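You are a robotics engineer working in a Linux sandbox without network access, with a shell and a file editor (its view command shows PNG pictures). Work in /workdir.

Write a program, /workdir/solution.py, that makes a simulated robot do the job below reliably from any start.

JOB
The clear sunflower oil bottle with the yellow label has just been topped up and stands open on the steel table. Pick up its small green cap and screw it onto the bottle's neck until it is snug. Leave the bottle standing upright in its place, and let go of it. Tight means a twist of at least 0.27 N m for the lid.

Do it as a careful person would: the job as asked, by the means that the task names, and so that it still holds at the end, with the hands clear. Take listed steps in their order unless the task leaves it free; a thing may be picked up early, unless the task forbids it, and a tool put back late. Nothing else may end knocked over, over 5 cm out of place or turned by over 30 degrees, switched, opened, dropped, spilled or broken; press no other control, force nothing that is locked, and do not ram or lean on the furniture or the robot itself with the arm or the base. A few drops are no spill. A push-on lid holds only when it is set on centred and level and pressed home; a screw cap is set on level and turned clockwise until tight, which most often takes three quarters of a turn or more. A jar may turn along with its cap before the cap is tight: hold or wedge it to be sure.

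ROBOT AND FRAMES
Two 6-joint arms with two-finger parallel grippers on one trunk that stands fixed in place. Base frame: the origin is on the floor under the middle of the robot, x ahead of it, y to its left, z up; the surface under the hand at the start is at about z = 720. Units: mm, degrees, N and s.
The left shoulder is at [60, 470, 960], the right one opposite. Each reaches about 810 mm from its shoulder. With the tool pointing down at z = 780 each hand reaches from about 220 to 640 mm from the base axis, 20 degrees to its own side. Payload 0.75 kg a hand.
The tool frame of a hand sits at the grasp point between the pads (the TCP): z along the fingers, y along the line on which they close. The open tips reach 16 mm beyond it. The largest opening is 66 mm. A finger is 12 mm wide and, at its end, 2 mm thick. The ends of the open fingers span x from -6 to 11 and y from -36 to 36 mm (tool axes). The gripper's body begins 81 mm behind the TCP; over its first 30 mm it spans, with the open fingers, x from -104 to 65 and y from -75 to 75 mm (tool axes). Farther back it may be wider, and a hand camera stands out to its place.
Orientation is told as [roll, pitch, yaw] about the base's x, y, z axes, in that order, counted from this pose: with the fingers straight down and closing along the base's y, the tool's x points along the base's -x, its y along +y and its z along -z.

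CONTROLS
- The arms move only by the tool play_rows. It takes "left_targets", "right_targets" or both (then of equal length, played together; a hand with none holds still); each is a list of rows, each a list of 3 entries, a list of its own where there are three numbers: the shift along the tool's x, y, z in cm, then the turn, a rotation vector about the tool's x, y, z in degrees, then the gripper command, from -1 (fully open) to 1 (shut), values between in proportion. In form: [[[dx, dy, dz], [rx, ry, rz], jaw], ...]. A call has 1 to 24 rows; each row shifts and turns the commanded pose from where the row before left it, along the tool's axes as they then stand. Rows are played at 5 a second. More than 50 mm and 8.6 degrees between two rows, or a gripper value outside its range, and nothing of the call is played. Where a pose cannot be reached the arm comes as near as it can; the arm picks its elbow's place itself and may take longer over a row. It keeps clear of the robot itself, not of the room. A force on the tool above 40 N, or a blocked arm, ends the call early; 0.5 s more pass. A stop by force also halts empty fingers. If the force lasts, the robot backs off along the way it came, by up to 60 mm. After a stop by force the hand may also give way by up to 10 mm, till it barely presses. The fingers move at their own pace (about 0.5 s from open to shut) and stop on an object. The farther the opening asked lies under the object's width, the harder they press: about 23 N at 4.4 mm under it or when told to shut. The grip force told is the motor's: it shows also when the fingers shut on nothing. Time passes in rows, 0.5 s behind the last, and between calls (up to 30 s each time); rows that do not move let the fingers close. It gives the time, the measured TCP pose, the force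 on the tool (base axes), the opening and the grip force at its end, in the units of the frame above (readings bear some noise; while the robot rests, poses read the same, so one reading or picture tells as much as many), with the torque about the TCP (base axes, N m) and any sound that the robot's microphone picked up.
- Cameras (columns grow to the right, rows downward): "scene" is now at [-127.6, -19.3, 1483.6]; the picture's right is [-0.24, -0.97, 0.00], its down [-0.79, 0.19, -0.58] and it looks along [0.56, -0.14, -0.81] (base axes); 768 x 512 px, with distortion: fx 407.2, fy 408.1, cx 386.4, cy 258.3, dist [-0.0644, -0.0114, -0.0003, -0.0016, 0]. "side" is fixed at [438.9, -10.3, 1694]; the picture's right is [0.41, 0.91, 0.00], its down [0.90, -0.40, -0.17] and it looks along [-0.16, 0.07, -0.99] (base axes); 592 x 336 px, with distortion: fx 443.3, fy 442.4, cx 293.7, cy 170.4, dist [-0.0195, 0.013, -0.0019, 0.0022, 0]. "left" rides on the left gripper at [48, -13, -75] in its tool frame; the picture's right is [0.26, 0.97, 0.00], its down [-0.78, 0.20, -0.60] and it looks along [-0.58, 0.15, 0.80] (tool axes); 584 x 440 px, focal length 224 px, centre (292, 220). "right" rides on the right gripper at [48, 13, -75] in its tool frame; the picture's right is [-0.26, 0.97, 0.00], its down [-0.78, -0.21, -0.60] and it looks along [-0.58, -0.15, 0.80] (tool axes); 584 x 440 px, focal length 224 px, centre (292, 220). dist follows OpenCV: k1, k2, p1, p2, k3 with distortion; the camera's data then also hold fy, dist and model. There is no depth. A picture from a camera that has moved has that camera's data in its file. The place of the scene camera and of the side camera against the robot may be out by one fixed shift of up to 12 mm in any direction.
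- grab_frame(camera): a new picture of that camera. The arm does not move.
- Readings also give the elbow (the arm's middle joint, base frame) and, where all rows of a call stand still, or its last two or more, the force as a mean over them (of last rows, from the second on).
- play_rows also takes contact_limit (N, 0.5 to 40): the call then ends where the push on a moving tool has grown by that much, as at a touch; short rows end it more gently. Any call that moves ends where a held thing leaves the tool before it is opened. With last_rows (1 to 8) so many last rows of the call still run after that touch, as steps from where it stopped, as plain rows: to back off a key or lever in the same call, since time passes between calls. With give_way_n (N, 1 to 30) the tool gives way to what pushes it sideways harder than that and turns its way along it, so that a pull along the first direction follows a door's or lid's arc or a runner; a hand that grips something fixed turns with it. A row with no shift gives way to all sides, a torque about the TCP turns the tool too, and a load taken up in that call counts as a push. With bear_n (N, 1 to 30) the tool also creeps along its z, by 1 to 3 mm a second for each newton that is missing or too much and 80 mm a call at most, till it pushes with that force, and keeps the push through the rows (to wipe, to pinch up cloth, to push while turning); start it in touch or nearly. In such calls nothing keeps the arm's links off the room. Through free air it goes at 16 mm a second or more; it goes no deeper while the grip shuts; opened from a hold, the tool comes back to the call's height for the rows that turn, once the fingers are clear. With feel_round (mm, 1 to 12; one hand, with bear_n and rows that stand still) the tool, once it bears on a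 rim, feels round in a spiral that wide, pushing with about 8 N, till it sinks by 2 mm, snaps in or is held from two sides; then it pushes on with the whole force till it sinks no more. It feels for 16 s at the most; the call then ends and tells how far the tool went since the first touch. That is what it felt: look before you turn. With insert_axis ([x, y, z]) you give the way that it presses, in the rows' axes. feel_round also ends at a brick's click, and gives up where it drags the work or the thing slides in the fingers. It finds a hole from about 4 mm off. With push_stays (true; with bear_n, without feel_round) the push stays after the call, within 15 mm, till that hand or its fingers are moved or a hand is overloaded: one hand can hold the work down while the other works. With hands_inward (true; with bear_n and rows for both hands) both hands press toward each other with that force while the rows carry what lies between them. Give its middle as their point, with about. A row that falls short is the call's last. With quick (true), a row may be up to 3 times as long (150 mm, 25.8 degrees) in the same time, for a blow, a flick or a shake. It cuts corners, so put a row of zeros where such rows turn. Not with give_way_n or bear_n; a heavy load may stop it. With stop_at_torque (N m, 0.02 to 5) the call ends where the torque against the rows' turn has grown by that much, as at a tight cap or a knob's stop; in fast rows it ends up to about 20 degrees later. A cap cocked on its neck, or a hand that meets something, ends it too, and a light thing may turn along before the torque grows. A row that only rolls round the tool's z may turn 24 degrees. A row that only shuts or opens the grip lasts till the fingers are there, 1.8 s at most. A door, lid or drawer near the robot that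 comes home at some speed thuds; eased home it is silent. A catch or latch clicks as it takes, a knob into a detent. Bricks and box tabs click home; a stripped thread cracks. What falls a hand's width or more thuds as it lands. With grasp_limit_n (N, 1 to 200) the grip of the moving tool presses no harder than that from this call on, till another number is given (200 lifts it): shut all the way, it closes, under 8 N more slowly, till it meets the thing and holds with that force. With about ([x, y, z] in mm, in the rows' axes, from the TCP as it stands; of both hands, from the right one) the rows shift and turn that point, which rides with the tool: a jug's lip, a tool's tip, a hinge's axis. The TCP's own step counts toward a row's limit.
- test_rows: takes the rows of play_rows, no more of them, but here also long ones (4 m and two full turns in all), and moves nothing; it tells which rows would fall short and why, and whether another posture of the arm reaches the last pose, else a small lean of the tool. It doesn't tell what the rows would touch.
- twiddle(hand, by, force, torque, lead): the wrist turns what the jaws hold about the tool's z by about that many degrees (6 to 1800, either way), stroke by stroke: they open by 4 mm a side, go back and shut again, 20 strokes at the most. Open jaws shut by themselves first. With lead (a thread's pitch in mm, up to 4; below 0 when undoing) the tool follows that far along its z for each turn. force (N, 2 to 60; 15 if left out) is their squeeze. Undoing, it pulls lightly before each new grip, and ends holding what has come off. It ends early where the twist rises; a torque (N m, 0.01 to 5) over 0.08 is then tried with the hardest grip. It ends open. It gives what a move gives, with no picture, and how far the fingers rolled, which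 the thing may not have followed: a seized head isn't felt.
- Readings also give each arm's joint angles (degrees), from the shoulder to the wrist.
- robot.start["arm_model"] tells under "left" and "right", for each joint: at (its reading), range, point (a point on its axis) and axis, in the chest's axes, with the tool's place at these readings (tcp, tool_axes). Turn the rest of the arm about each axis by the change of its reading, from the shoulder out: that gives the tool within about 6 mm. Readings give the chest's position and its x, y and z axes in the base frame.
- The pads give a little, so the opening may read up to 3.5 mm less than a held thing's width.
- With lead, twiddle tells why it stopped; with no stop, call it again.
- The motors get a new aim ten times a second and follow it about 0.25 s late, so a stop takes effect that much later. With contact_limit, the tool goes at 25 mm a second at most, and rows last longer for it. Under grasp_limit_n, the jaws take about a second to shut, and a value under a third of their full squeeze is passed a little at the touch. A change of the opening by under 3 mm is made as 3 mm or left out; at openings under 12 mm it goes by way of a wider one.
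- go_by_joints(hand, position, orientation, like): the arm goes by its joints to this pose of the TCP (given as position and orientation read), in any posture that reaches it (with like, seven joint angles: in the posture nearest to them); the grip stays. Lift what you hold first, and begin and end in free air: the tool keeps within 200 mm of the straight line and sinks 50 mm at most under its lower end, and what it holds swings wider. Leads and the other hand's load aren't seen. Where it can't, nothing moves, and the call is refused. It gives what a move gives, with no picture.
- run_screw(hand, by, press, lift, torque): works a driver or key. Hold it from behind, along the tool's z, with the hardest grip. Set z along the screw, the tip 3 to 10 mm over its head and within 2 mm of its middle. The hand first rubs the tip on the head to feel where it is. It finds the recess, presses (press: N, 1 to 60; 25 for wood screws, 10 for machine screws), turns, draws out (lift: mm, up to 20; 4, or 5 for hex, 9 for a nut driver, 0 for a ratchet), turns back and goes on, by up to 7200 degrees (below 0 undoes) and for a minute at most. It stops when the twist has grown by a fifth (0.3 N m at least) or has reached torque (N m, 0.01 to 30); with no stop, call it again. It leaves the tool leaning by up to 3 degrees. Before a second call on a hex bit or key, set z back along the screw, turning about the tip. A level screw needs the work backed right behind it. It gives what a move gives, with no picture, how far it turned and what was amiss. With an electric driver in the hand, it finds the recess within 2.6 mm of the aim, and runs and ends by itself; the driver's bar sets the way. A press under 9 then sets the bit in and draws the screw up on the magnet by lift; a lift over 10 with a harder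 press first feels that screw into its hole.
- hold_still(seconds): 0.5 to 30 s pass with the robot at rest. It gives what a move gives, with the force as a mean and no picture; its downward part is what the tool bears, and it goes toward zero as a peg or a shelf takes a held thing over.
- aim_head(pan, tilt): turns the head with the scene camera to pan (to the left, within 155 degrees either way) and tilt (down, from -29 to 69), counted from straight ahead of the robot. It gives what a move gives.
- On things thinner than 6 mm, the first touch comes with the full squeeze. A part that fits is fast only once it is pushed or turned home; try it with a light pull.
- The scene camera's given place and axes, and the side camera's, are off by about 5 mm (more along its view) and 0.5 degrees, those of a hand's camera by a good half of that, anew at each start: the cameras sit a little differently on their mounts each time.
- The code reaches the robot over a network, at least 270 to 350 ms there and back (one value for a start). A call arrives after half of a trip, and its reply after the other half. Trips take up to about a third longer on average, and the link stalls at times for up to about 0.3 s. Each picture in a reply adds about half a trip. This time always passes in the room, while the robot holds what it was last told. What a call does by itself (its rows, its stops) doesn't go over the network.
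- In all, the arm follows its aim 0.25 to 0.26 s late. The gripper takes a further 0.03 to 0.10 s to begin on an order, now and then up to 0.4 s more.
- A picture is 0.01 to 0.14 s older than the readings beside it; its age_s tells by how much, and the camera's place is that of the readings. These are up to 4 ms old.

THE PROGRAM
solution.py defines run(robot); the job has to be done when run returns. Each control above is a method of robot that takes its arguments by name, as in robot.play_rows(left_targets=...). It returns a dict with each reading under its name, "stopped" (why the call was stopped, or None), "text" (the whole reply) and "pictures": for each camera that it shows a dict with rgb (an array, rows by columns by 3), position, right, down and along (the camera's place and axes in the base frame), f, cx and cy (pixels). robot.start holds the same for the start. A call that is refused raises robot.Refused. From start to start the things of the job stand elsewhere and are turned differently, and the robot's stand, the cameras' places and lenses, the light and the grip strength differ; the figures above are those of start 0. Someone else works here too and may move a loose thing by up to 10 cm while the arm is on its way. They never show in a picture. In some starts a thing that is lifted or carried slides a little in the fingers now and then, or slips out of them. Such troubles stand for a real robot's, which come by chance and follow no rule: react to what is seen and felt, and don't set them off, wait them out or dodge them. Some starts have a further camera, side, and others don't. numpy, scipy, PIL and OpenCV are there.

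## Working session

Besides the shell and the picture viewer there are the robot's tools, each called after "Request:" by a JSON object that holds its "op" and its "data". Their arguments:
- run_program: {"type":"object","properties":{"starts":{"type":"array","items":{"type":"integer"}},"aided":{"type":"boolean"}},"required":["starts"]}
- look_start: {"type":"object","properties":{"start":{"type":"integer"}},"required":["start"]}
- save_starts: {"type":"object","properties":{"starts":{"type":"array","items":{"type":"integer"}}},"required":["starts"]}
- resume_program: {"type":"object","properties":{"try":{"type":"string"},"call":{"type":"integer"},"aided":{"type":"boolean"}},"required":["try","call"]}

Start 0 reads:
time_s: 0.0
left_position: [256.3, 136.9, 1127.1]
left_orientation: [0.4, 0.3, 0.1]
left_force: [-0.1, 0.2, -0.1]
left_wrist_torque: [-0.04, -0.07, -0.01]
left_finger_gap: 65.9
left_grasp_force: 0.1
left_joint angles: [59.4, 7.6, 0.0, 67.5, 0.1, 105.5, 59.5]
left_elbow: [109.9, 385.1, 1249.9]
right_position: [286.9, -44.9, 1098.2]
right_orientation: [-0.7, 0.4, 0.1]
right_force: [0.7, 1.4, 0.8]
right_wrist_torque: [-0.01, 0.02, 0.01]
right_finger_gap: 65.9
right_grasp_force: 0.0
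right_joint angles: [61.9, 31.2, 0.0, 36.8, 0.0, 112.8, 61.8]
right_elbow: [156.9, -288.0, 1185.7]
chest position: [0.0, 0.1, 959.9]
chest axes: [[1.0, 0.0, 0.0], [0.0, 1.0, 0.0], [0.0, 0.0, 1.0]]
head pan, tilt: [-13.6, 54.5]
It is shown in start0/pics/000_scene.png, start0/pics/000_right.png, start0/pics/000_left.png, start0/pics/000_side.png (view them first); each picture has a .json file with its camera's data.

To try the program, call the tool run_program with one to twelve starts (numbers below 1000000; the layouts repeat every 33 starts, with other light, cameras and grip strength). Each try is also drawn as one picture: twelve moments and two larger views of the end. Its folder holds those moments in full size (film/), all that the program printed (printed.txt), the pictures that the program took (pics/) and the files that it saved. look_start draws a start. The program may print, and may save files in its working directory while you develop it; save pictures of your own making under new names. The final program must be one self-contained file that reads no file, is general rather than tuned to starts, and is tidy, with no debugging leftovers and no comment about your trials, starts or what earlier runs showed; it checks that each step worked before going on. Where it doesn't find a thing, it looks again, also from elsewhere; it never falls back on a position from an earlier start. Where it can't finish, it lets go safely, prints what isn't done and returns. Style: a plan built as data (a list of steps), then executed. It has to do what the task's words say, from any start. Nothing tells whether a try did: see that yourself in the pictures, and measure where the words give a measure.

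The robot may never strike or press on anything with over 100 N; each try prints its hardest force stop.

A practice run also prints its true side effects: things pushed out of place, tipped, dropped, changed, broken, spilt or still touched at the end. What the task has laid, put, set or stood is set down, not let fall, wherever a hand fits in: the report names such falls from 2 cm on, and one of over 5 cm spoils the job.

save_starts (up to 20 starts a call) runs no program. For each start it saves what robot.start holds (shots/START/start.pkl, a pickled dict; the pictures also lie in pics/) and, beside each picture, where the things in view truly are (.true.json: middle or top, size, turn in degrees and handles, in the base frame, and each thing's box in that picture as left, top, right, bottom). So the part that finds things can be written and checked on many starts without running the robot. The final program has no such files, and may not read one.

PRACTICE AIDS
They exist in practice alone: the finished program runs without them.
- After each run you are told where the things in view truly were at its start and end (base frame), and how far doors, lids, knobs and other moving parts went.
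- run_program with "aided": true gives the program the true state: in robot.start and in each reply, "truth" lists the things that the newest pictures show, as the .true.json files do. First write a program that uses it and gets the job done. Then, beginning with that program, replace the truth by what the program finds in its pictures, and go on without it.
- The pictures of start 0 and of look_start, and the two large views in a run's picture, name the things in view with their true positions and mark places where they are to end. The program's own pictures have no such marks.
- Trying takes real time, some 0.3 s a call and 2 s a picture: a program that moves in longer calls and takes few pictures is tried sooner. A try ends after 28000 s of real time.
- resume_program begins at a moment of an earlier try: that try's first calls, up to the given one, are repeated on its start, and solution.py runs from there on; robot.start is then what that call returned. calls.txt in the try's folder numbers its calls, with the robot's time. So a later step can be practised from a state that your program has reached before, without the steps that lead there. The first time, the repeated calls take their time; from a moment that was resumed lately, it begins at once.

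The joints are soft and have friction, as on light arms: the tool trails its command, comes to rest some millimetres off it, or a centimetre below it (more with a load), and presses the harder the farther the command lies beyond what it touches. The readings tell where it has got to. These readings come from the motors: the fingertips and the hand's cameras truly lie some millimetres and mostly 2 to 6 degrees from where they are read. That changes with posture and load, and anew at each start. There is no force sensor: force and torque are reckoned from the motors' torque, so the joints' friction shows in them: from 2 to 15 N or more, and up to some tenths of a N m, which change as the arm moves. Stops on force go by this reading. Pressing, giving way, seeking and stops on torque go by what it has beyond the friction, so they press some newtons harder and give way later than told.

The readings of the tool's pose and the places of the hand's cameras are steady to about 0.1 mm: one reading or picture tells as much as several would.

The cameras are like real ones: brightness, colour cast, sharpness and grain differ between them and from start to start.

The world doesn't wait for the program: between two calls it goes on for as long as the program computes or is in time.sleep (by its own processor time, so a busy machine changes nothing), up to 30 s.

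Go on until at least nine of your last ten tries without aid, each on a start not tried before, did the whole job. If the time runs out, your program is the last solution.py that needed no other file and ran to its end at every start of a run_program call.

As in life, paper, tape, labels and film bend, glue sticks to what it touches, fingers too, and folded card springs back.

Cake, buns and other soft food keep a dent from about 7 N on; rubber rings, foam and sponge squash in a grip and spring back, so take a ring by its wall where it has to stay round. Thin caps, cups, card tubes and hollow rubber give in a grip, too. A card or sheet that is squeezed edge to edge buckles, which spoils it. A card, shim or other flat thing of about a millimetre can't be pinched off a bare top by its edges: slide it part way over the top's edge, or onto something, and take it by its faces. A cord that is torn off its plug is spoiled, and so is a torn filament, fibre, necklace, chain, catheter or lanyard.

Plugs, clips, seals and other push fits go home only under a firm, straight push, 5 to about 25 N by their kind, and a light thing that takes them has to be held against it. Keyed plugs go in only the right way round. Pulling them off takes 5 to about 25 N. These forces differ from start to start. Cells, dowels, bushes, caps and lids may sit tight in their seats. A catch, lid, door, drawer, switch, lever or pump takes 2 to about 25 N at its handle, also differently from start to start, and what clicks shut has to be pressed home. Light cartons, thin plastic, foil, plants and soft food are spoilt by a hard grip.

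```bash
cd /workdir; ls -laR . | head -50; cat start0/pics/*.json; nproc; free -g; python3 -c "import cv2, numpy, scipy; print(cv2.__version__, numpy.__version__, scipy.__version__)"
```

```text
.:
total 16
drwxr-xr-x  4 agent agent 4096 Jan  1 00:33 .
drwxr-xr-x 22 root  root  4096 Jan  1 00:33 ..
drwxr-xr-x  2 agent agent 4096 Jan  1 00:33 pics
drwxr-xr-x  3 agent agent 4096 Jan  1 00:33 start0

./pics:
total 8
drwxr-xr-x 2 agent agent 4096 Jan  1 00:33 .
drwxr-xr-x 4 agent agent 4096 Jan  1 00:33 ..

./start0:
total 12
drwxr-xr-x 3 agent agent 4096 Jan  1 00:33 .
drwxr-xr-x 4 agent agent 4096 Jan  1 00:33 ..
drwxr-xr-x 2 agent agent 4096 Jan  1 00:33 pics

./start0/pics:
total 1604
drwxr-xr-x 2 agent agent   4096 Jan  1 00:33 .
drwxr-xr-x 3 agent agent   4096 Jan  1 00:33 ..
-rw-r--r-- 1 agent agent    196 Jan  1  1970 000_left.json
-rw-r--r-- 1 agent agent 370561 Jan  1  1970 000_left.png
-rw-r--r-- 1 agent agent    197 Jan  1  1970 000_right.json
-rw-r--r-- 1 agent agent 386956 Jan  1  1970 000_right.png
-rw-r--r-- 1 agent agent    279 Jan  1  1970 000_scene.json
-rw-r--r-- 1 agent agent 593929 Jan  1  1970 000_scene.png
-rw-r--r-- 1 agent agent    273 Jan  1  1970 000_side.json
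-rw-r--r-- 1 agent agent 257563 Jan  1  1970 000_side.png
{"position": [208.8, 123.9, 1202.2], "right": [-0.2563, 0.9666, 0.0073], "down": [0.7789, 0.2021, 0.5937], "along": [0.5724, 0.1579, -0.8047], "f": 224.4, "cx": 292.0, "cy": 220.0, "age_s": 0.052}{"position": [238.3, -31.0, 1172.4], "right": [0.2553, 0.9668, -0.0156], "down": [0.7799, -0.1964, 0.5944], "along": [0.5715, -0.1638, -0.804], "f": 224.4, "cx": 292.0, "cy": 220.0, "age_s": 0.028}{"position": [-127.6, -19.3, 1483.6], "right": [-0.2355, -0.9719, 0.0], "down": [-0.7914, 0.1918, -0.5805], "along": [0.5642, -0.1367, -0.8143], "f": 407.2, "cx": 386.4, "cy": 258.3, "fy": 408.1, "dist": [-0.0644, -0.0114, -0.0003, -0.0016, 0], "model": "radial", "age_s": 0.024}{"position": [438.9, -10.3, 1694.0], "right": [0.4063, 0.9137, 0.0], "down": [0.9003, -0.4004, -0.1707], "along": [-0.1559, 0.0693, -0.9853], "f": 443.3, "cx": 293.7, "cy": 170.4, "fy": 442.4, "dist": [-0.0195, 0.013, -0.0019, 0.0022, 0], "model": "radial", "age_s": 0.051}2
               total        used        free      shared  buff/cache   available
Mem:               3           0           3           0           0           3
Swap:              0           0           0
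4.12.0 2.3.5 1.16.1
```

View /workdir/start0/pics/000_scene.png

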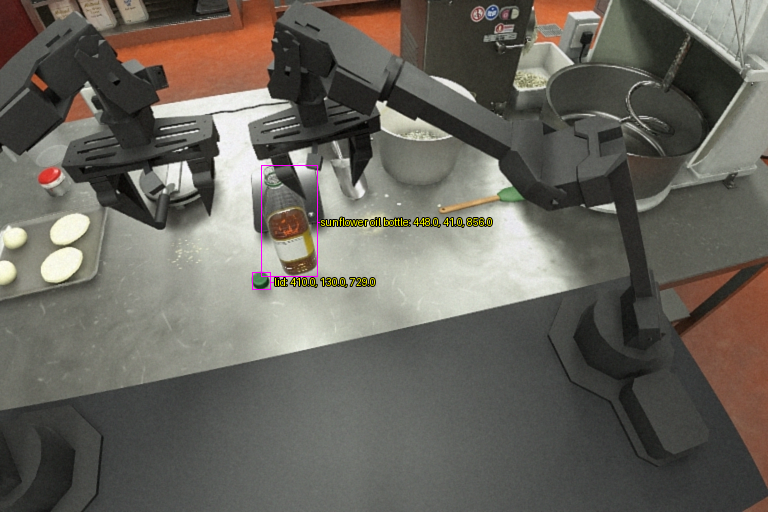

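View /workdir/start0/pics/000_right.png

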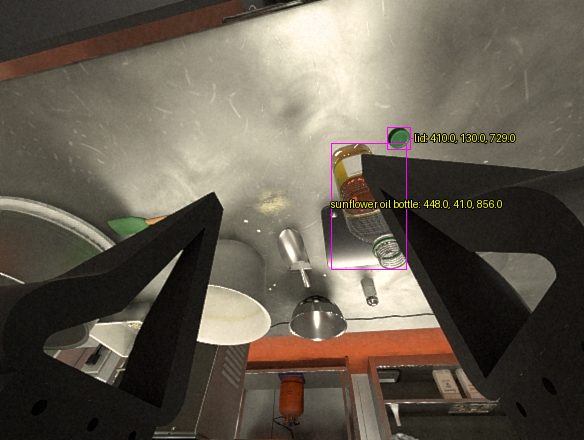

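View /workdir/start0/pics/000_left.png

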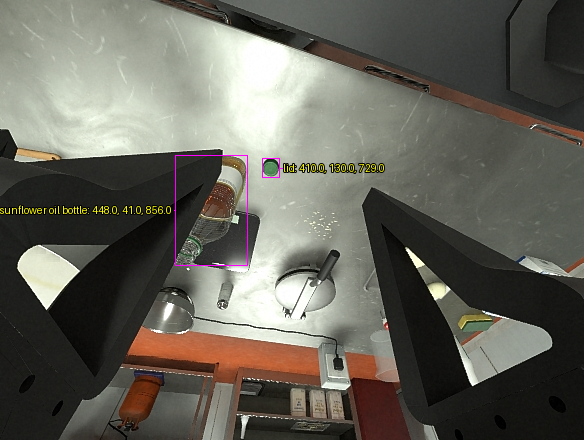

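View /workdir/start0/pics/000_side.png

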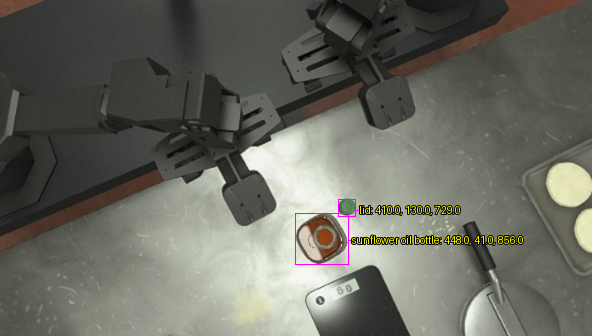

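Request:
{"op": "save_starts", "data": {"starts": [0,1,2,3,4,5,6,7,8,9,10,11,12,13,14,15,16,17,18,19]}}

```text
shots/0: start.pkl, pics/000_scene.true.json, pics/000_right.true.json, pics/000_left.true.json, pics/000_side.true.json
shots/1: start.pkl, pics/000_scene.true.json, pics/000_right.true.json, pics/000_left.true.json, pics/000_side.true.json
shots/2: start.pkl, pics/000_scene.true.json, pics/000_right.true.json, pics/000_left.true.json, pics/000_side.true.json
shots/3: start.pkl, pics/000_scene.true.json, pics/000_right.true.json, pics/000_left.true.json, pics/000_side.true.json
shots/4: start.pkl, pics/000_scene.true.json, pics/000_right.true.json, pics/000_left.true.json, pics/000_side.true.json
shots/5: start.pkl, pics/000_scene.true.json, pics/000_right.true.json, pics/000_left.true.json, pics/000_side.true.json
shots/6: start.pkl, pics/000_scene.true.json, pics/000_right.true.json, pics/000_left.true.json, pics/000_side.true.json
shots/7: start.pkl, pics/000_scene.true.json, pics/000_right.true.json, pics/000_left.true.json, pics/000_side.true.json
shots/8: start.pkl, pics/000_scene.true.json, pics/000_right.true.json, pics/000_left.true.json, pics/000_side.true.json
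shots/9: start.pkl, pics/000_scene.true.json, pics/000_right.true.json, pics/000_left.true.json, pics/000_side.true.json
shots/10: start.pkl, pics/000_scene.true.json, pics/000_right.true.json, pics/000_left.true.json, pics/000_side.true.json
shots/11: start.pkl, pics/000_scene.true.json, pics/000_right.true.json, pics/000_left.true.json, pics/000_side.true.json
shots/12: start.pkl, pics/000_scene.true.json, pics/000_right.true.json, pics/000_left.true.json, pics/000_side.true.json
shots/13: start.pkl, pics/000_scene.true.json, pics/000_right.true.json, pics/000_left.true.json, pics/000_side.true.json
shots/14: start.pkl, pics/000_scene.true.json, pics/000_right.true.json, pics/000_left.true.json, pics/000_side.true.json
shots/15: start.pkl, pics/000_scene.true.json, pics/000_right.true.json, pics/000_left.true.json, pics/000_side.true.json
shots/16: start.pkl, pics/000_scene.true.json, pics/000_right.true.json, pics/000_left.true.json, pics/000_side.true.json
shots/17: start.pkl, pics/000_scene.true.json, pics/000_right.true.json, pics/000_left.true.json, pics/000_side.true.json
shots/18: start.pkl, pics/000_scene.true.json, pics/000_right.true.json, pics/000_left.true.json, pics/000_side.true.json
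shots/19: start.pkl, pics/000_scene.true.json, pics/000_right.true.json, pics/000_left.true.json, pics/000_side.true.json
```

```bash
cd /workdir; ls -R shots/0; cat shots/0/pics/*.true.json; python3 -c "
import pickle
d=pickle.load(open('shots/0/start.pkl','rb'))
for k,v in d.items():
    if k=='pictures':
        for c,p in v.items(): print(c,{a:(b if a!='rgb' else b.shape) for a,b in p.items()})
    else: print(k,repr(v))
"; pip list 2>/dev/null
```

```text
shots/0:
pics
start.pkl

shots/0/pics:
000_left.json
000_left.png
000_left.true.json
000_right.json
000_right.png
000_right.true.json
000_scene.json
000_scene.png
000_scene.true.json
000_side.json
000_side.png
000_side.true.json
{"time_s": 0.0, "things": [{"name": "lid", "centre": [410.0, 130.0, 729.0], "size": [37.0, 37.0, 18.0], "yaw": -90.0, "tilt": 0, "foot_top_z": [720.0, 738.0], "box": [262, 158, 279, 177]}, {"name": "sunflower oil bottle", "centre": [448.0, 41.0, 856.0], "size": [80.0, 80.0, 273.0], "yaw": 6.0, "tilt": 0, "foot_top_z": [720.0, 993.0], "box": [175, 155, 247, 265]}]}{"time_s": 0.0, "things": [{"name": "lid", "centre": [410.0, 130.0, 729.0], "size": [37.0, 37.0, 18.0], "yaw": -90.0, "tilt": 0, "foot_top_z": [720.0, 738.0], "box": [387, 127, 410, 149]}, {"name": "sunflower oil bottle", "centre": [448.0, 41.0, 856.0], "size": [80.0, 80.0, 273.0], "yaw": 6.0, "tilt": 0, "foot_top_z": [720.0, 993.0], "box": [331, 143, 406, 269]}]}{"time_s": 0.0, "things": [{"name": "lid", "centre": [410.0, 130.0, 729.0], "size": [37.0, 37.0, 18.0], "yaw": -90.0, "tilt": 0, "foot_top_z": [720.0, 738.0], "box": [252, 272, 270, 289]}, {"name": "sunflower oil bottle", "centre": [448.0, 41.0, 856.0], "size": [80.0, 80.0, 273.0], "yaw": 6.0, "tilt": 0, "foot_top_z": [720.0, 993.0], "box": [261, 165, 317, 276]}]}{"time_s":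 0.0, "things": [{"name": "lid", "centre": [410.0, 130.0, 729.0], "size": [37.0, 37.0, 18.0], "yaw": -90.0, "tilt": 0, "foot_top_z": [720.0, 738.0], "box": [338, 199, 355, 216]}, {"name": "sunflower oil bottle", "centre": [448.0, 41.0, 856.0], "size": [80.0, 80.0, 273.0], "yaw": 6.0, "tilt": 0, "foot_top_z": [720.0, 993.0], "box": [295, 213, 348, 264]}]}stopped None
text 'time_s: 0.0\nleft_position: [256.3, 136.9, 1127.1]\nleft_orientation: [0.4, 0.3, 0.1]\nleft_force: [-0.1, 0.2, -0.1]\nleft_wrist_torque: [-0.04, -0.07, -0.01]\nleft_finger_gap: 65.9\nleft_grasp_force: 0.1\nleft_joint angles: [59.4, 7.6, 0.0, 67.5, 0.1, 105.5, 59.5]\nleft_elbow: [109.9, 385.1, 1249.9]\nright_position: [286.9, -44.9, 1098.2]\nright_orientation: [-0.7, 0.4, 0.1]\nright_force: [0.7, 1.4, 0.8]\nright_wrist_torque: [-0.01, 0.02, 0.01]\nright_finger_gap: 65.9\nright_grasp_force: 0.0\nright_joint angles: [61.9, 31.2, 0.0, 36.8, 0.0, 112.8, 61.8]\nright_elbow: [156.9, -288.0, 1185.7]\nchest position: [0.0, 0.1, 959.9]\nchest axes: [[1.0, 0.0, 0.0], [0.0, 1.0, 0.0], [0.0, 0.0, 1.0]]\nhead pan, tilt: [-13.6, 54.5]'
time_s 0.0
left_position [256.3, 136.9, 1127.1]
left_orientation [0.4, 0.3, 0.1]
left_force [-0.1, 0.2, -0.1]
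left_wrist_torque [-0.04, -0.07, -0.01]
left_finger_gap 65.9
left_grasp_force 0.1
left_joint angles [59.4, 7.6, 0.0, 67.5, 0.1, 105.5, 59.5]
left_elbow [109.9, 385.1, 1249.9]
right_position [286.9, -44.9, 1098.2]
right_orientation [-0.7, 0.4, 0.1]
right_force [0.7, 1.4, 0.8]
right_wrist_torque [-0.01, 0.02, 0.01]
right_finger_gap 65.9
right_grasp_force 0.0
right_joint angles [61.9, 31.2, 0.0, 36.8, 0.0, 112.8, 61.8]
right_elbow [156.9, -288.0, 1185.7]
chest position [0.0, 0.1, 959.9]
chest axes [[1.0, 0.0, 0.0], [0.0, 1.0, 0.0], [0.0, 0.0, 1.0]]
head pan, tilt [-13.6, 54.5]
scene {'position': array([-127.6,  -19.3, 1483.6]), 'right': array([-0.2355, -0.9719,  0.    ]), 'down': array([-0.7914,  0.1918, -0.5805]), 'along': array([ 0.5642, -0.1367, -0.8143]), 'f': 407.2, 'cx': 386.4, 'cy': 258.3, 'fy': 408.1, 'dist': array([-0.0644, -0.0114, -0.0003, -0.0016,  0.    ]), 'model': 'radial', 'age_s': 0.024, 'rgb': (512, 768, 3)}
right {'position': array([ 238.3,  -31. , 1172.4]), 'right': array([ 0.2553,  0.9668, -0.0156]), 'down': array([ 0.7799, -0.1964,  0.5944]), 'along': array([ 0.5715, -0.1638, -0.804 ]), 'f': 224.4, 'cx': 292.0, 'cy': 220.0, 'age_s': 0.028, 'rgb': (440, 584, 3)}
left {'position': array([ 208.8,  123.9, 1202.2]), 'right': array([-0.2563,  0.9666,  0.0073]), 'down': array([0.7789, 0.2021, 0.5937]), 'along': array([ 0.5724,  0.1579, -0.8047]), 'f': 224.4, 'cx': 292.0, 'cy': 220.0, 'age_s': 0.052, 'rgb': (440, 584, 3)}
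side {'position': array([ 438.9,  -10.3, 1694. ]), 'right': array([0.4063, 0.9137, 0.    ]), 'down': array([ 0.9003, -0.4004, -0.1707]), 'along': array([-0.1559,  0.0693, -0.9853]), 'f': 443.3, 'cx': 293.7, 'cy': 170.4, 'fy': 442.4, 'dist': array([-0.0195,  0.013 , -0.0019,  0.0022,  0.    ]), 'model': 'radial', 'age_s': 0.051, 'rgb': (336, 592, 3)}
arm_model {'left': {'at': [59.43, 7.57, 0.0, 67.51, 0.07, 105.48, 59.49], 'range': [[-175.0, 175.0], [-104.0, 70.0], [0.0, 0.0], [2.0, 178.0], [-175.0, 175.0], [-105.0, 126.0], [-175.0, 175.0]], 'point': [[60.0, 470.0, -48.1], [60.0, 470.0, 0.0], [60.0, 470.0, 0.0], [110.1, 385.1, 289.5], [208.4, 218.7, 341.0], [257.5, 135.5, 366.8], [256.9, 136.3, 262.1]], 'axis': [[0.0, 0.0, -1.0], [0.8611, 0.5085, 0.0], [0.0, 0.0, 0.0], [0.8611, 0.5085, 0.0], [-0.4914, 0.832, -0.2575], [0.8612, 0.5082, -0.0012], [0.006, -0.0077, 1.0]], 'slides': [False, False, False, False, False, False, False], 'tcp': [256.4, 137.1, 167.1], 'tool_axes': [[-1.0, -0.0015, 0.0051], [-0.0014, 1.0, 0.0077], [-0.0052, 0.0077, -1.0]]}, 'right': {'at': [61.91, 31.24, 0.0, 36.77, 0.02, 112.81, 61.77], 'range': [[-175.0, 175.0], [-104.0, 70.0], [0.0, 0.0], [2.0, 178.0], [-175.0, 175.0], [-105.0, 126.0], [-175.0, 175.0]], 'point': [[60.0, -470.0, -48.0], [60.0, -470.0, 0.0], [60.0, -470.0, 0.0], [157.2, -287.8, 225.6], [244.6, -124.2, 300.5], [288.2, -42.4, 338.0], [287.5, -43.7, 233.2]], 'axis': [[0.0, 0.0, 1.0], [-0.8822, 0.4709, 0.0], [0.0, 0.0, 0.0], [-0.8822, 0.4709, 0.0], [0.4366, 0.818, 0.3744], [-0.8823, 0.4708, 0.0004], [-0.0071, -0.0125, -0.9999]], 'slides': [False, False, False, False, False, False, False], 'tcp': [286.9, -44.9, 138.2], 'tool_axes': [[-1.0, -0.0018, 0.0063], [-0.0018, 0.9999, -0.0125], [-0.0063, -0.0125, -0.9999]]}}
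```

Request:
{"op": "save_starts", "data": {"starts": [20,21,22,23,24,25,26,27,28,29,30,31,32,33,34,35,36,37,38,39]}}

```text
shots/20: start.pkl, pics/000_scene.true.json, pics/000_right.true.json, pics/000_left.true.json, pics/000_side.true.json
shots/21: start.pkl, pics/000_scene.true.json, pics/000_right.true.json, pics/000_left.true.json, pics/000_side.true.json
shots/22: start.pkl, pics/000_scene.true.json, pics/000_right.true.json, pics/000_left.true.json, pics/000_side.true.json
shots/23: start.pkl, pics/000_scene.true.json, pics/000_right.true.json, pics/000_left.true.json, pics/000_side.true.json
shots/24: start.pkl, pics/000_scene.true.json, pics/000_right.true.json, pics/000_left.true.json, pics/000_side.true.json
shots/25: start.pkl, pics/000_scene.true.json, pics/000_right.true.json, pics/000_left.true.json, pics/000_side.true.json
shots/26: start.pkl, pics/000_scene.true.json, pics/000_right.true.json, pics/000_left.true.json, pics/000_side.true.json
shots/27: start.pkl, pics/000_scene.true.json, pics/000_right.true.json, pics/000_left.true.json, pics/000_side.true.json
shots/28: start.pkl, pics/000_scene.true.json, pics/000_right.true.json, pics/000_left.true.json, pics/000_side.true.json
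shots/29: start.pkl, pics/000_scene.true.json, pics/000_right.true.json, pics/000_left.true.json, pics/000_side.true.json
shots/30: start.pkl, pics/000_scene.true.json, pics/000_right.true.json, pics/000_left.true.json, pics/000_side.true.json
shots/31: start.pkl, pics/000_scene.true.json, pics/000_right.true.json, pics/000_left.true.json, pics/000_side.true.json
shots/32: start.pkl, pics/000_scene.true.json, pics/000_right.true.json, pics/000_left.true.json, pics/000_side.true.json
shots/33: start.pkl, pics/000_scene.true.json, pics/000_right.true.json, pics/000_left.true.json, pics/000_side.true.json
shots/34: start.pkl, pics/000_scene.true.json, pics/000_right.true.json, pics/000_left.true.json, pics/000_side.true.json
shots/35: start.pkl, pics/000_scene.true.json, pics/000_right.true.json, pics/000_left.true.json, pics/000_side.true.json
shots/36: start.pkl, pics/000_scene.true.json, pics/000_right.true.json, pics/000_left.true.json, pics/000_side.true.json
shots/37: start.pkl, pics/000_scene.true.json, pics/000_right.true.json, pics/000_left.true.json, pics/000_side.true.json
shots/38: start.pkl, pics/000_scene.true.json, pics/000_right.true.json, pics/000_left.true.json, pics/000_side.true.json
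shots/39: start.pkl, pics/000_scene.true.json, pics/000_right.true.json, pics/000_left.true.json, pics/000_side.true.json
```

```bash
cd /workdir; cat > summ.py <<'E'
import pickle, json, glob, sys, os
import numpy as np
for s in sorted(int(x) for x in os.listdir('shots')):
    d=pickle.load(open(f'shots/{s}/start.pkl','rb'))
    th={}
    for f in glob.glob(f'shots/{s}/pics/*.true.json'):
        for t in json.load(open(f))['things']:
            th[t['name']]=t
    l=th.get('lid'); b=th.get('sunflower oil bottle')
    print(s, 'lid',l and (l['centre'],l['size'],l['tilt']), 'bot',b and (b['centre'],b['size'],b['yaw'],b['foot_top_z']), 'L',d['left_position'],'R',d['right_position'], list(d['pictures'].keys())[3:], d['head pan, tilt'], d['pictures']['scene']['position'], [k for k in th if k not in('lid','sunflower oil bottle')])
E
python3 summ.py
```

```text
0 lid ([410.0, 130.0, 729.0], [37.0, 37.0, 18.0], 0) bot ([448.0, 41.0, 856.0], [80.0, 80.0, 273.0], 6.0, [720.0, 993.0]) L [256.3, 136.9, 1127.1] R [286.9, -44.9, 1098.2] ['side'] [-13.6, 54.5] [-127.6  -19.3 1483.6] []
1 lid ([460.0, 30.0, 729.0], [37.0, 37.0, 18.0], 0) bot ([329.0, -39.0, 856.0], [80.0, 80.0, 273.0], 124.0, [720.0, 993.0]) L [272.0, 101.4, 1124.8] R [271.2, -101.7, 1098.7] ['side'] [-24.4, 61.4] [-141.   -29.9 1474.3] []
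2 lid ([460.0, 130.0, 729.0], [37.0, 37.0, 18.0], 0) bot ([363.0, 49.0, 856.0], [80.0, 80.0, 273.0], -157.0, [720.0, 993.0]) L [304.0, 182.1, 1131.3] R [288.2, -37.0, 1099.0] ['side'] [-7.6, 59.8] [-132.9   -9.9 1476.4] []
3 lid ([510.0, 30.0, 729.0], [37.0, 37.0, 18.0], 0) bot ([528.0, -194.0, 856.0], [80.0, 80.0, 273.0], -146.0, [720.0, 993.0]) L [286.5, 49.9, 1098.3] R [304.6, -180.7, 1100.3] ['side'] [-6.2, 41.1] [-111.6  -10.4 1504.4] []
4 lid ([410.0, 80.0, 729.0], [37.0, 37.0, 18.0], 0) bot ([312.0, -49.0, 856.0], [80.0, 80.0, 273.0], 172.0, [720.0, 993.0]) L [315.7, 161.7, 1099.4] R [267.9, -110.3, 1099.3] ['side'] [13.4, 65.0] [-141.5   15.6 1470. ] []
5 lid ([410.0, 80.0, 729.0], [37.0, 37.0, 18.0], 0) bot ([342.0, -138.0, 856.0], [80.0, 80.0, 273.0], 104.0, [720.0, 993.0]) L [281.3, 72.7, 1099.0] R [311.3, -169.3, 1099.8] ['side'] [13.3, 46.4] [-118.6   20.9 1495.8] []
6 lid ([410.0, 130.0, 729.0], [37.0, 37.0, 18.0], 0) bot ([346.0, -137.0, 856.0], [80.0, 80.0, 273.0], 155.0, [720.0, 993.0]) L [286.3, 50.0, 1098.4] R [292.8, -199.3, 1100.2] ['side'] [6.8, 62.4] [-136.5    8.4 1473.1] []
7 lid ([460.0, 130.0, 729.0], [37.0, 37.0, 18.0], 0) bot ([277.0, 14.0, 856.0], [80.0, 80.0, 273.0], -23.0, [720.0, 993.0]) L [315.7, 161.1, 1099.1] R [287.4, -44.7, 1098.1] ['side'] [7.1, 61.1] [-134.6    9.  1474.7] []
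8 lid ([460.0, 80.0, 729.0], [37.0, 37.0, 18.0], 0) bot ([288.0, -114.0, 856.0], [80.0, 80.0, 273.0], 90.0, [720.0, 993.0]) L [276.3, 89.6, 1099.6] R [306.7, -177.3, 1099.2] ['side'] [4.1, 49.4] [-119.6    6.3 1491.1] []
9 lid ([510.0, 130.0, 729.0], [37.0, 37.0, 18.0], 0) bot ([418.0, -115.0, 856.0], [80.0, 80.0, 273.0], 70.0, [720.0, 993.0]) L [273.2, 98.3, 1099.1] R [304.7, -180.9, 1139.3] ['side'] [-19.6, 51.3] [-126.4  -28.7 1488.3] []
10 lid ([460.0, 80.0, 729.0], [37.0, 37.0, 18.0], 0) bot ([432.0, -140.0, 856.0], [80.0, 80.0, 273.0], 132.0, [720.0, 993.0]) L [283.4, 63.0, 1097.9] R [303.6, -182.2, 1128.6] ['side'] [-15.4, 42.6] [-115.8  -25.1 1502. ] []
11 lid ([460.0, 130.0, 729.0], [37.0, 37.0, 18.0], 0) bot ([409.0, -62.0, 856.0], [80.0, 80.0, 273.0], 12.0, [720.0, 993.0]) L [273.1, 98.7, 1099.1] R [259.4, -129.8, 1099.7] ['side'] [1.1, 56.1] [-127.4    1.5 1481.2] []
12 lid ([510.0, 80.0, 729.0], [37.0, 37.0, 18.0], 0) bot ([363.0, -123.0, 856.0], [80.0, 80.0, 273.0], -155.0, [720.0, 993.0]) L [286.2, 48.7, 1097.5] R [311.2, -169.3, 1099.8] ['side'] [-8.8, 45.7] [-116.5  -14.  1497. ] []
13 lid ([460.0, 30.0, 729.0], [37.0, 37.0, 18.0], 0) bot ([305.0, -178.0, 856.0], [80.0, 80.0, 273.0], 167.0, [720.0, 993.0]) L [287.0, 46.9, 1098.1] R [302.8, -289.0, 1100.8] ['side'] [-7.6, 48.1] [-118.6  -11.8 1493.2] []
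14 lid ([510.0, 130.0, 729.0], [37.0, 37.0, 18.0], 0) bot ([532.0, 21.0, 856.0], [80.0, 80.0, 273.0], -69.0, [720.0, 993.0]) L [312.1, 168.7, 1130.6] R [269.0, -109.2, 1098.9] ['side'] [-16.9, 38.9] [-113.4  -28.4 1508.1] []
15 lid ([460.0, 80.0, 729.0], [37.0, 37.0, 18.0], 0) bot ([498.0, -129.0, 856.0], [80.0, 80.0, 273.0], -43.0, [720.0, 993.0]) L [272.0, 101.8, 1099.6] R [262.7, -122.4, 1099.4] ['side'] [-6.1, 39.3] [-110.1  -10.4 1507.6] []
16 lid ([460.0, 80.0, 729.0], [37.0, 37.0, 18.0], 0) bot ([368.0, -82.0, 856.0], [80.0, 80.0, 273.0], -109.0, [720.0, 993.0]) L [272.9, 98.6, 1099.1] R [302.0, -186.5, 1146.8] ['side'] [13.4, 58.8] [-133.    17.7 1477.8] []
17 lid ([510.0, 30.0, 729.0], [37.0, 37.0, 18.0], 0) bot ([397.0, -222.0, 856.0], [80.0, 80.0, 273.0], -106.0, [720.0, 993.0]) L [396.9, 469.5, 1118.6] R [333.8, -330.6, 1122.6] ['side'] [-33.2, 47.6] [-132.1  -49.1 1493.9] []
18 lid ([460.0, 130.0, 729.0], [37.0, 37.0, 18.0], 0) bot ([401.0, 5.0, 856.0], [80.0, 80.0, 273.0], -21.0, [720.0, 993.0]) L [259.6, 130.6, 1099.5] R [276.3, -89.0, 1099.1] ['side'] [-9.7, 51.3] [-122.8  -14.4 1488.1] []
19 lid ([410.0, 80.0, 729.0], [37.0, 37.0, 18.0], 0) bot ([368.0, -30.0, 856.0], [80.0, 80.0, 273.0], -21.0, [720.0, 993.0]) L [269.1, 110.4, 1098.6] R [271.9, -100.8, 1098.6] ['side'] [-8.0, 61.5] [-135.4  -10.  1474.1] []
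20 lid ([510.0, 130.0, 729.0], [37.0, 37.0, 18.0], 0) bot ([425.0, -91.0, 856.0], [80.0, 80.0, 273.0], -132.0, [720.0, 993.0]) L [260.6, 127.7, 1098.9] R [304.7, -180.8, 1099.8] ['side'] [-11.1, 38.2] [-110.4  -19.  1509.3] []
21 lid ([510.0, 30.0, 729.0], [37.0, 37.0, 18.0], 0) bot ([519.0, -161.0, 856.0], [80.0, 80.0, 273.0], -66.0, [720.0, 993.0]) L [278.1, 84.0, 1099.0] R [285.5, -209.7, 1154.1] ['side'] [1.4, 55.8] [-127.     2.  1481.8] []
22 lid ([460.0, 80.0, 729.0], [37.0, 37.0, 18.0], 0) bot ([364.0, -50.0, 856.0], [80.0, 80.0, 273.0], 81.0, [720.0, 993.0]) L [262.4, 124.6, 1098.7] R [266.0, -115.1, 1099.2] ['side'] [17.3, 62.3] [-139.1   21.1 1473.2] []
23 lid ([460.0, 80.0, 729.0], [37.0, 37.0, 18.0], 0) bot ([335.0, -120.0, 856.0], [80.0, 80.0, 273.0], 139.0, [720.0, 993.0]) L [286.5, 47.3, 1098.3] R [306.0, -178.9, 1099.7] ['side'] [12.6, 54.9] [-127.8   17.8 1483.1] []
24 lid ([510.0, 80.0, 729.0], [37.0, 37.0, 18.0], 0) bot ([494.0, -79.0, 856.0], [80.0, 80.0, 273.0], -63.0, [720.0, 993.0]) L [273.7, 97.5, 1098.4] R [261.3, -125.1, 1125.6] ['side'] [-23.6, 39.5] [-117.8  -39.  1507.2] []
25 lid ([460.0, 30.0, 729.0], [37.0, 37.0, 18.0], 0) bot ([325.0, -124.0, 856.0], [80.0, 80.0, 273.0], -63.0, [720.0, 993.0]) L [279.4, 80.7, 1098.7] R [297.5, -192.6, 1099.6] ['side'] [14.1, 51.2] [-123.9   20.9 1488.4] []
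26 lid ([510.0, 80.0, 729.0], [37.0, 37.0, 18.0], 0) bot ([371.0, -3.0, 856.0], [80.0, 80.0, 273.0], -155.0, [720.0, 993.0]) L [310.3, 171.8, 1099.4] R [277.0, -87.2, 1098.6] ['side'] [7.3, 58.3] [-130.9    9.8 1478.3] []
27 lid ([460.0, 80.0, 729.0], [37.0, 37.0, 18.0], 0) bot ([465.0, -146.0, 856.0], [80.0, 80.0, 273.0], 89.0, [720.0, 993.0]) L [284.0, 61.0, 1121.1] R [300.1, -187.9, 1129.2] ['side'] [-2.6, 44.2] [-114.    -4.2 1499.4] []
28 lid ([510.0, 30.0, 729.0], [37.0, 37.0, 18.0], 0) bot ([398.0, -86.0, 856.0], [80.0, 80.0, 273.0], -58.0, [720.0, 993.0]) L [273.8, 96.4, 1098.4] R [303.2, -182.8, 1100.1] ['side'] [-21.5, 39.9] [-116.7  -35.5 1506.5] []
29 lid ([460.0, 80.0, 729.0], [37.0, 37.0, 18.0], 0) bot ([296.0, -108.0, 856.0], [80.0, 80.0, 273.0], 159.0, [720.0, 993.0]) L [278.9, 81.0, 1098.7] R [303.9, -182.3, 1099.6] ['side'] [-27.9, 51.5] [-131.7  -39.9 1487.9] []
30 lid ([410.0, 30.0, 729.0], [37.0, 37.0, 18.0], 0) bot ([340.0, -161.0, 856.0], [80.0, 80.0, 273.0], -152.0, [720.0, 993.0]) L [283.1, 63.6, 1098.7] R [329.1, -258.4, 1100.1] ['side'] [-26.1, 55.2] [-134.5  -35.6 1482.6] []
31 lid ([410.0, 80.0, 729.0], [37.0, 37.0, 18.0], 0) bot ([305.0, -127.0, 856.0], [80.0, 80.0, 273.0], -88.0, [720.0, 993.0]) L [281.3, 73.7, 1097.9] R [338.8, -245.7, 1099.7] ['side'] [14.4, 64.7] [-141.4   16.8 1470.4] []
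32 lid ([510.0, 130.0, 729.0], [37.0, 37.0, 18.0], 0) bot ([409.0, -118.0, 856.0], [80.0, 80.0, 273.0], -42.0, [720.0, 993.0]) L [277.2, 85.9, 1126.5] R [315.3, -160.9, 1099.1] ['side'] [0.4, 44.7] [-1.1440e+02  7.0000e-01  1.4985e+03] []
33 lid ([410.0, 130.0, 729.0], [37.0, 37.0, 18.0], 0) bot ([448.0, 41.0, 856.0], [80.0, 80.0, 273.0], 6.0, [720.0, 993.0]) L [280.8, 216.7, 1132.8] R [286.6, -46.1, 1098.5] ['side'] [-5.9, 46.3] [-116.5   -9.3 1495.9] []
34 lid ([460.0, 30.0, 729.0], [37.0, 37.0, 18.0], 0) bot ([329.0, -39.0, 856.0], [80.0, 80.0, 273.0], 124.0, [720.0, 993.0]) L [267.6, 112.3, 1098.9] R [309.3, -173.3, 1099.4] ['side'] [13.9, 54.3] [-127.5   19.6 1483.9] []
35 lid ([460.0, 130.0, 729.0], [37.0, 37.0, 18.0], 0) bot ([363.0, 49.0, 856.0], [80.0, 80.0, 273.0], -157.0, [720.0, 993.0]) L [323.3, 266.2, 1122.6] R [287.6, -41.9, 1098.3] ['side'] [8.8, 48.4] [-119.3   13.6 1492.6] []
36 lid ([510.0, 30.0, 729.0], [37.0, 37.0, 18.0], 0) bot ([528.0, -194.0, 856.0], [80.0, 80.0, 273.0], -146.0, [720.0, 993.0]) L [288.4, 38.6, 1098.0] R [290.9, -202.6, 1150.0] ['side'] [-4.7, 53.2] [-123.9   -6.8 1485.6] []
37 lid ([410.0, 80.0, 729.0], [37.0, 37.0, 18.0], 0) bot ([312.0, -49.0, 856.0], [80.0, 80.0, 273.0], 172.0, [720.0, 993.0]) L [274.5, 95.0, 1098.9] R [272.5, -98.7, 1125.8] ['side'] [16.4, 51.8] [-125.6   24.1 1487.5] []
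38 lid ([410.0, 80.0, 729.0], [37.0, 37.0, 18.0], 0) bot ([342.0, -138.0, 856.0], [80.0, 80.0, 273.0], 104.0, [720.0, 993.0]) L [287.9, 39.2, 1098.8] R [305.8, -179.1, 1100.2] ['side'] [-6.5, 45.6] [-115.8  -10.4 1497.1] []
39 lid ([410.0, 130.0, 729.0], [37.0, 37.0, 18.0], 0) bot ([346.0, -137.0, 856.0], [80.0, 80.0, 273.0], 155.0, [720.0, 993.0]) L [284.5, 59.0, 1098.3] R [341.2, -242.0, 1100.2] ['side'] [-22.0, 61.0] [-139.4  -27.4 1474.7] []
```

```bash
cd /workdir; mkdir -p viz; cat > montage.py <<'E'
import cv2, numpy as np, sys
def montage(ims, cols, w=None):
    h0,w0=ims[0].shape[:2]
    if w is None: w=w0
    h=int(h0*w/w0)
    ims=[cv2.resize(i,(w,h),interpolation=cv2.INTER_AREA if w<w0 else cv2.INTER_CUBIC) for i in ims]
    while len(ims)%cols: ims.append(np.zeros_like(ims[0]))
    return np.vstack([np.hstack(ims[i:i+cols]) for i in range(0,len(ims),cols)])
if __name__=='__main__':
    out=sys.argv[1]; cols=int(sys.argv[2]); w=int(sys.argv[3])
    ims=[]
    for f in sys.argv[4:]:
        i=cv2.imread(f); cv2.putText(i,f[-28:],(3,15),0,0.5,(0,255,255),1); ims.append(i)
    cv2.imwrite(out,montage(ims,cols,w))
E
python3 montage.py viz/a.png 3 640 shots/{1,2,3,4,5,6,7,8,9}/pics/000_scene.png; python3 montage.py viz/b.png 3 592 shots/{1,2,3,4,5,6,7,8,9,10,11,12}/pics/000_side.png
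```

```text
(no output)
```

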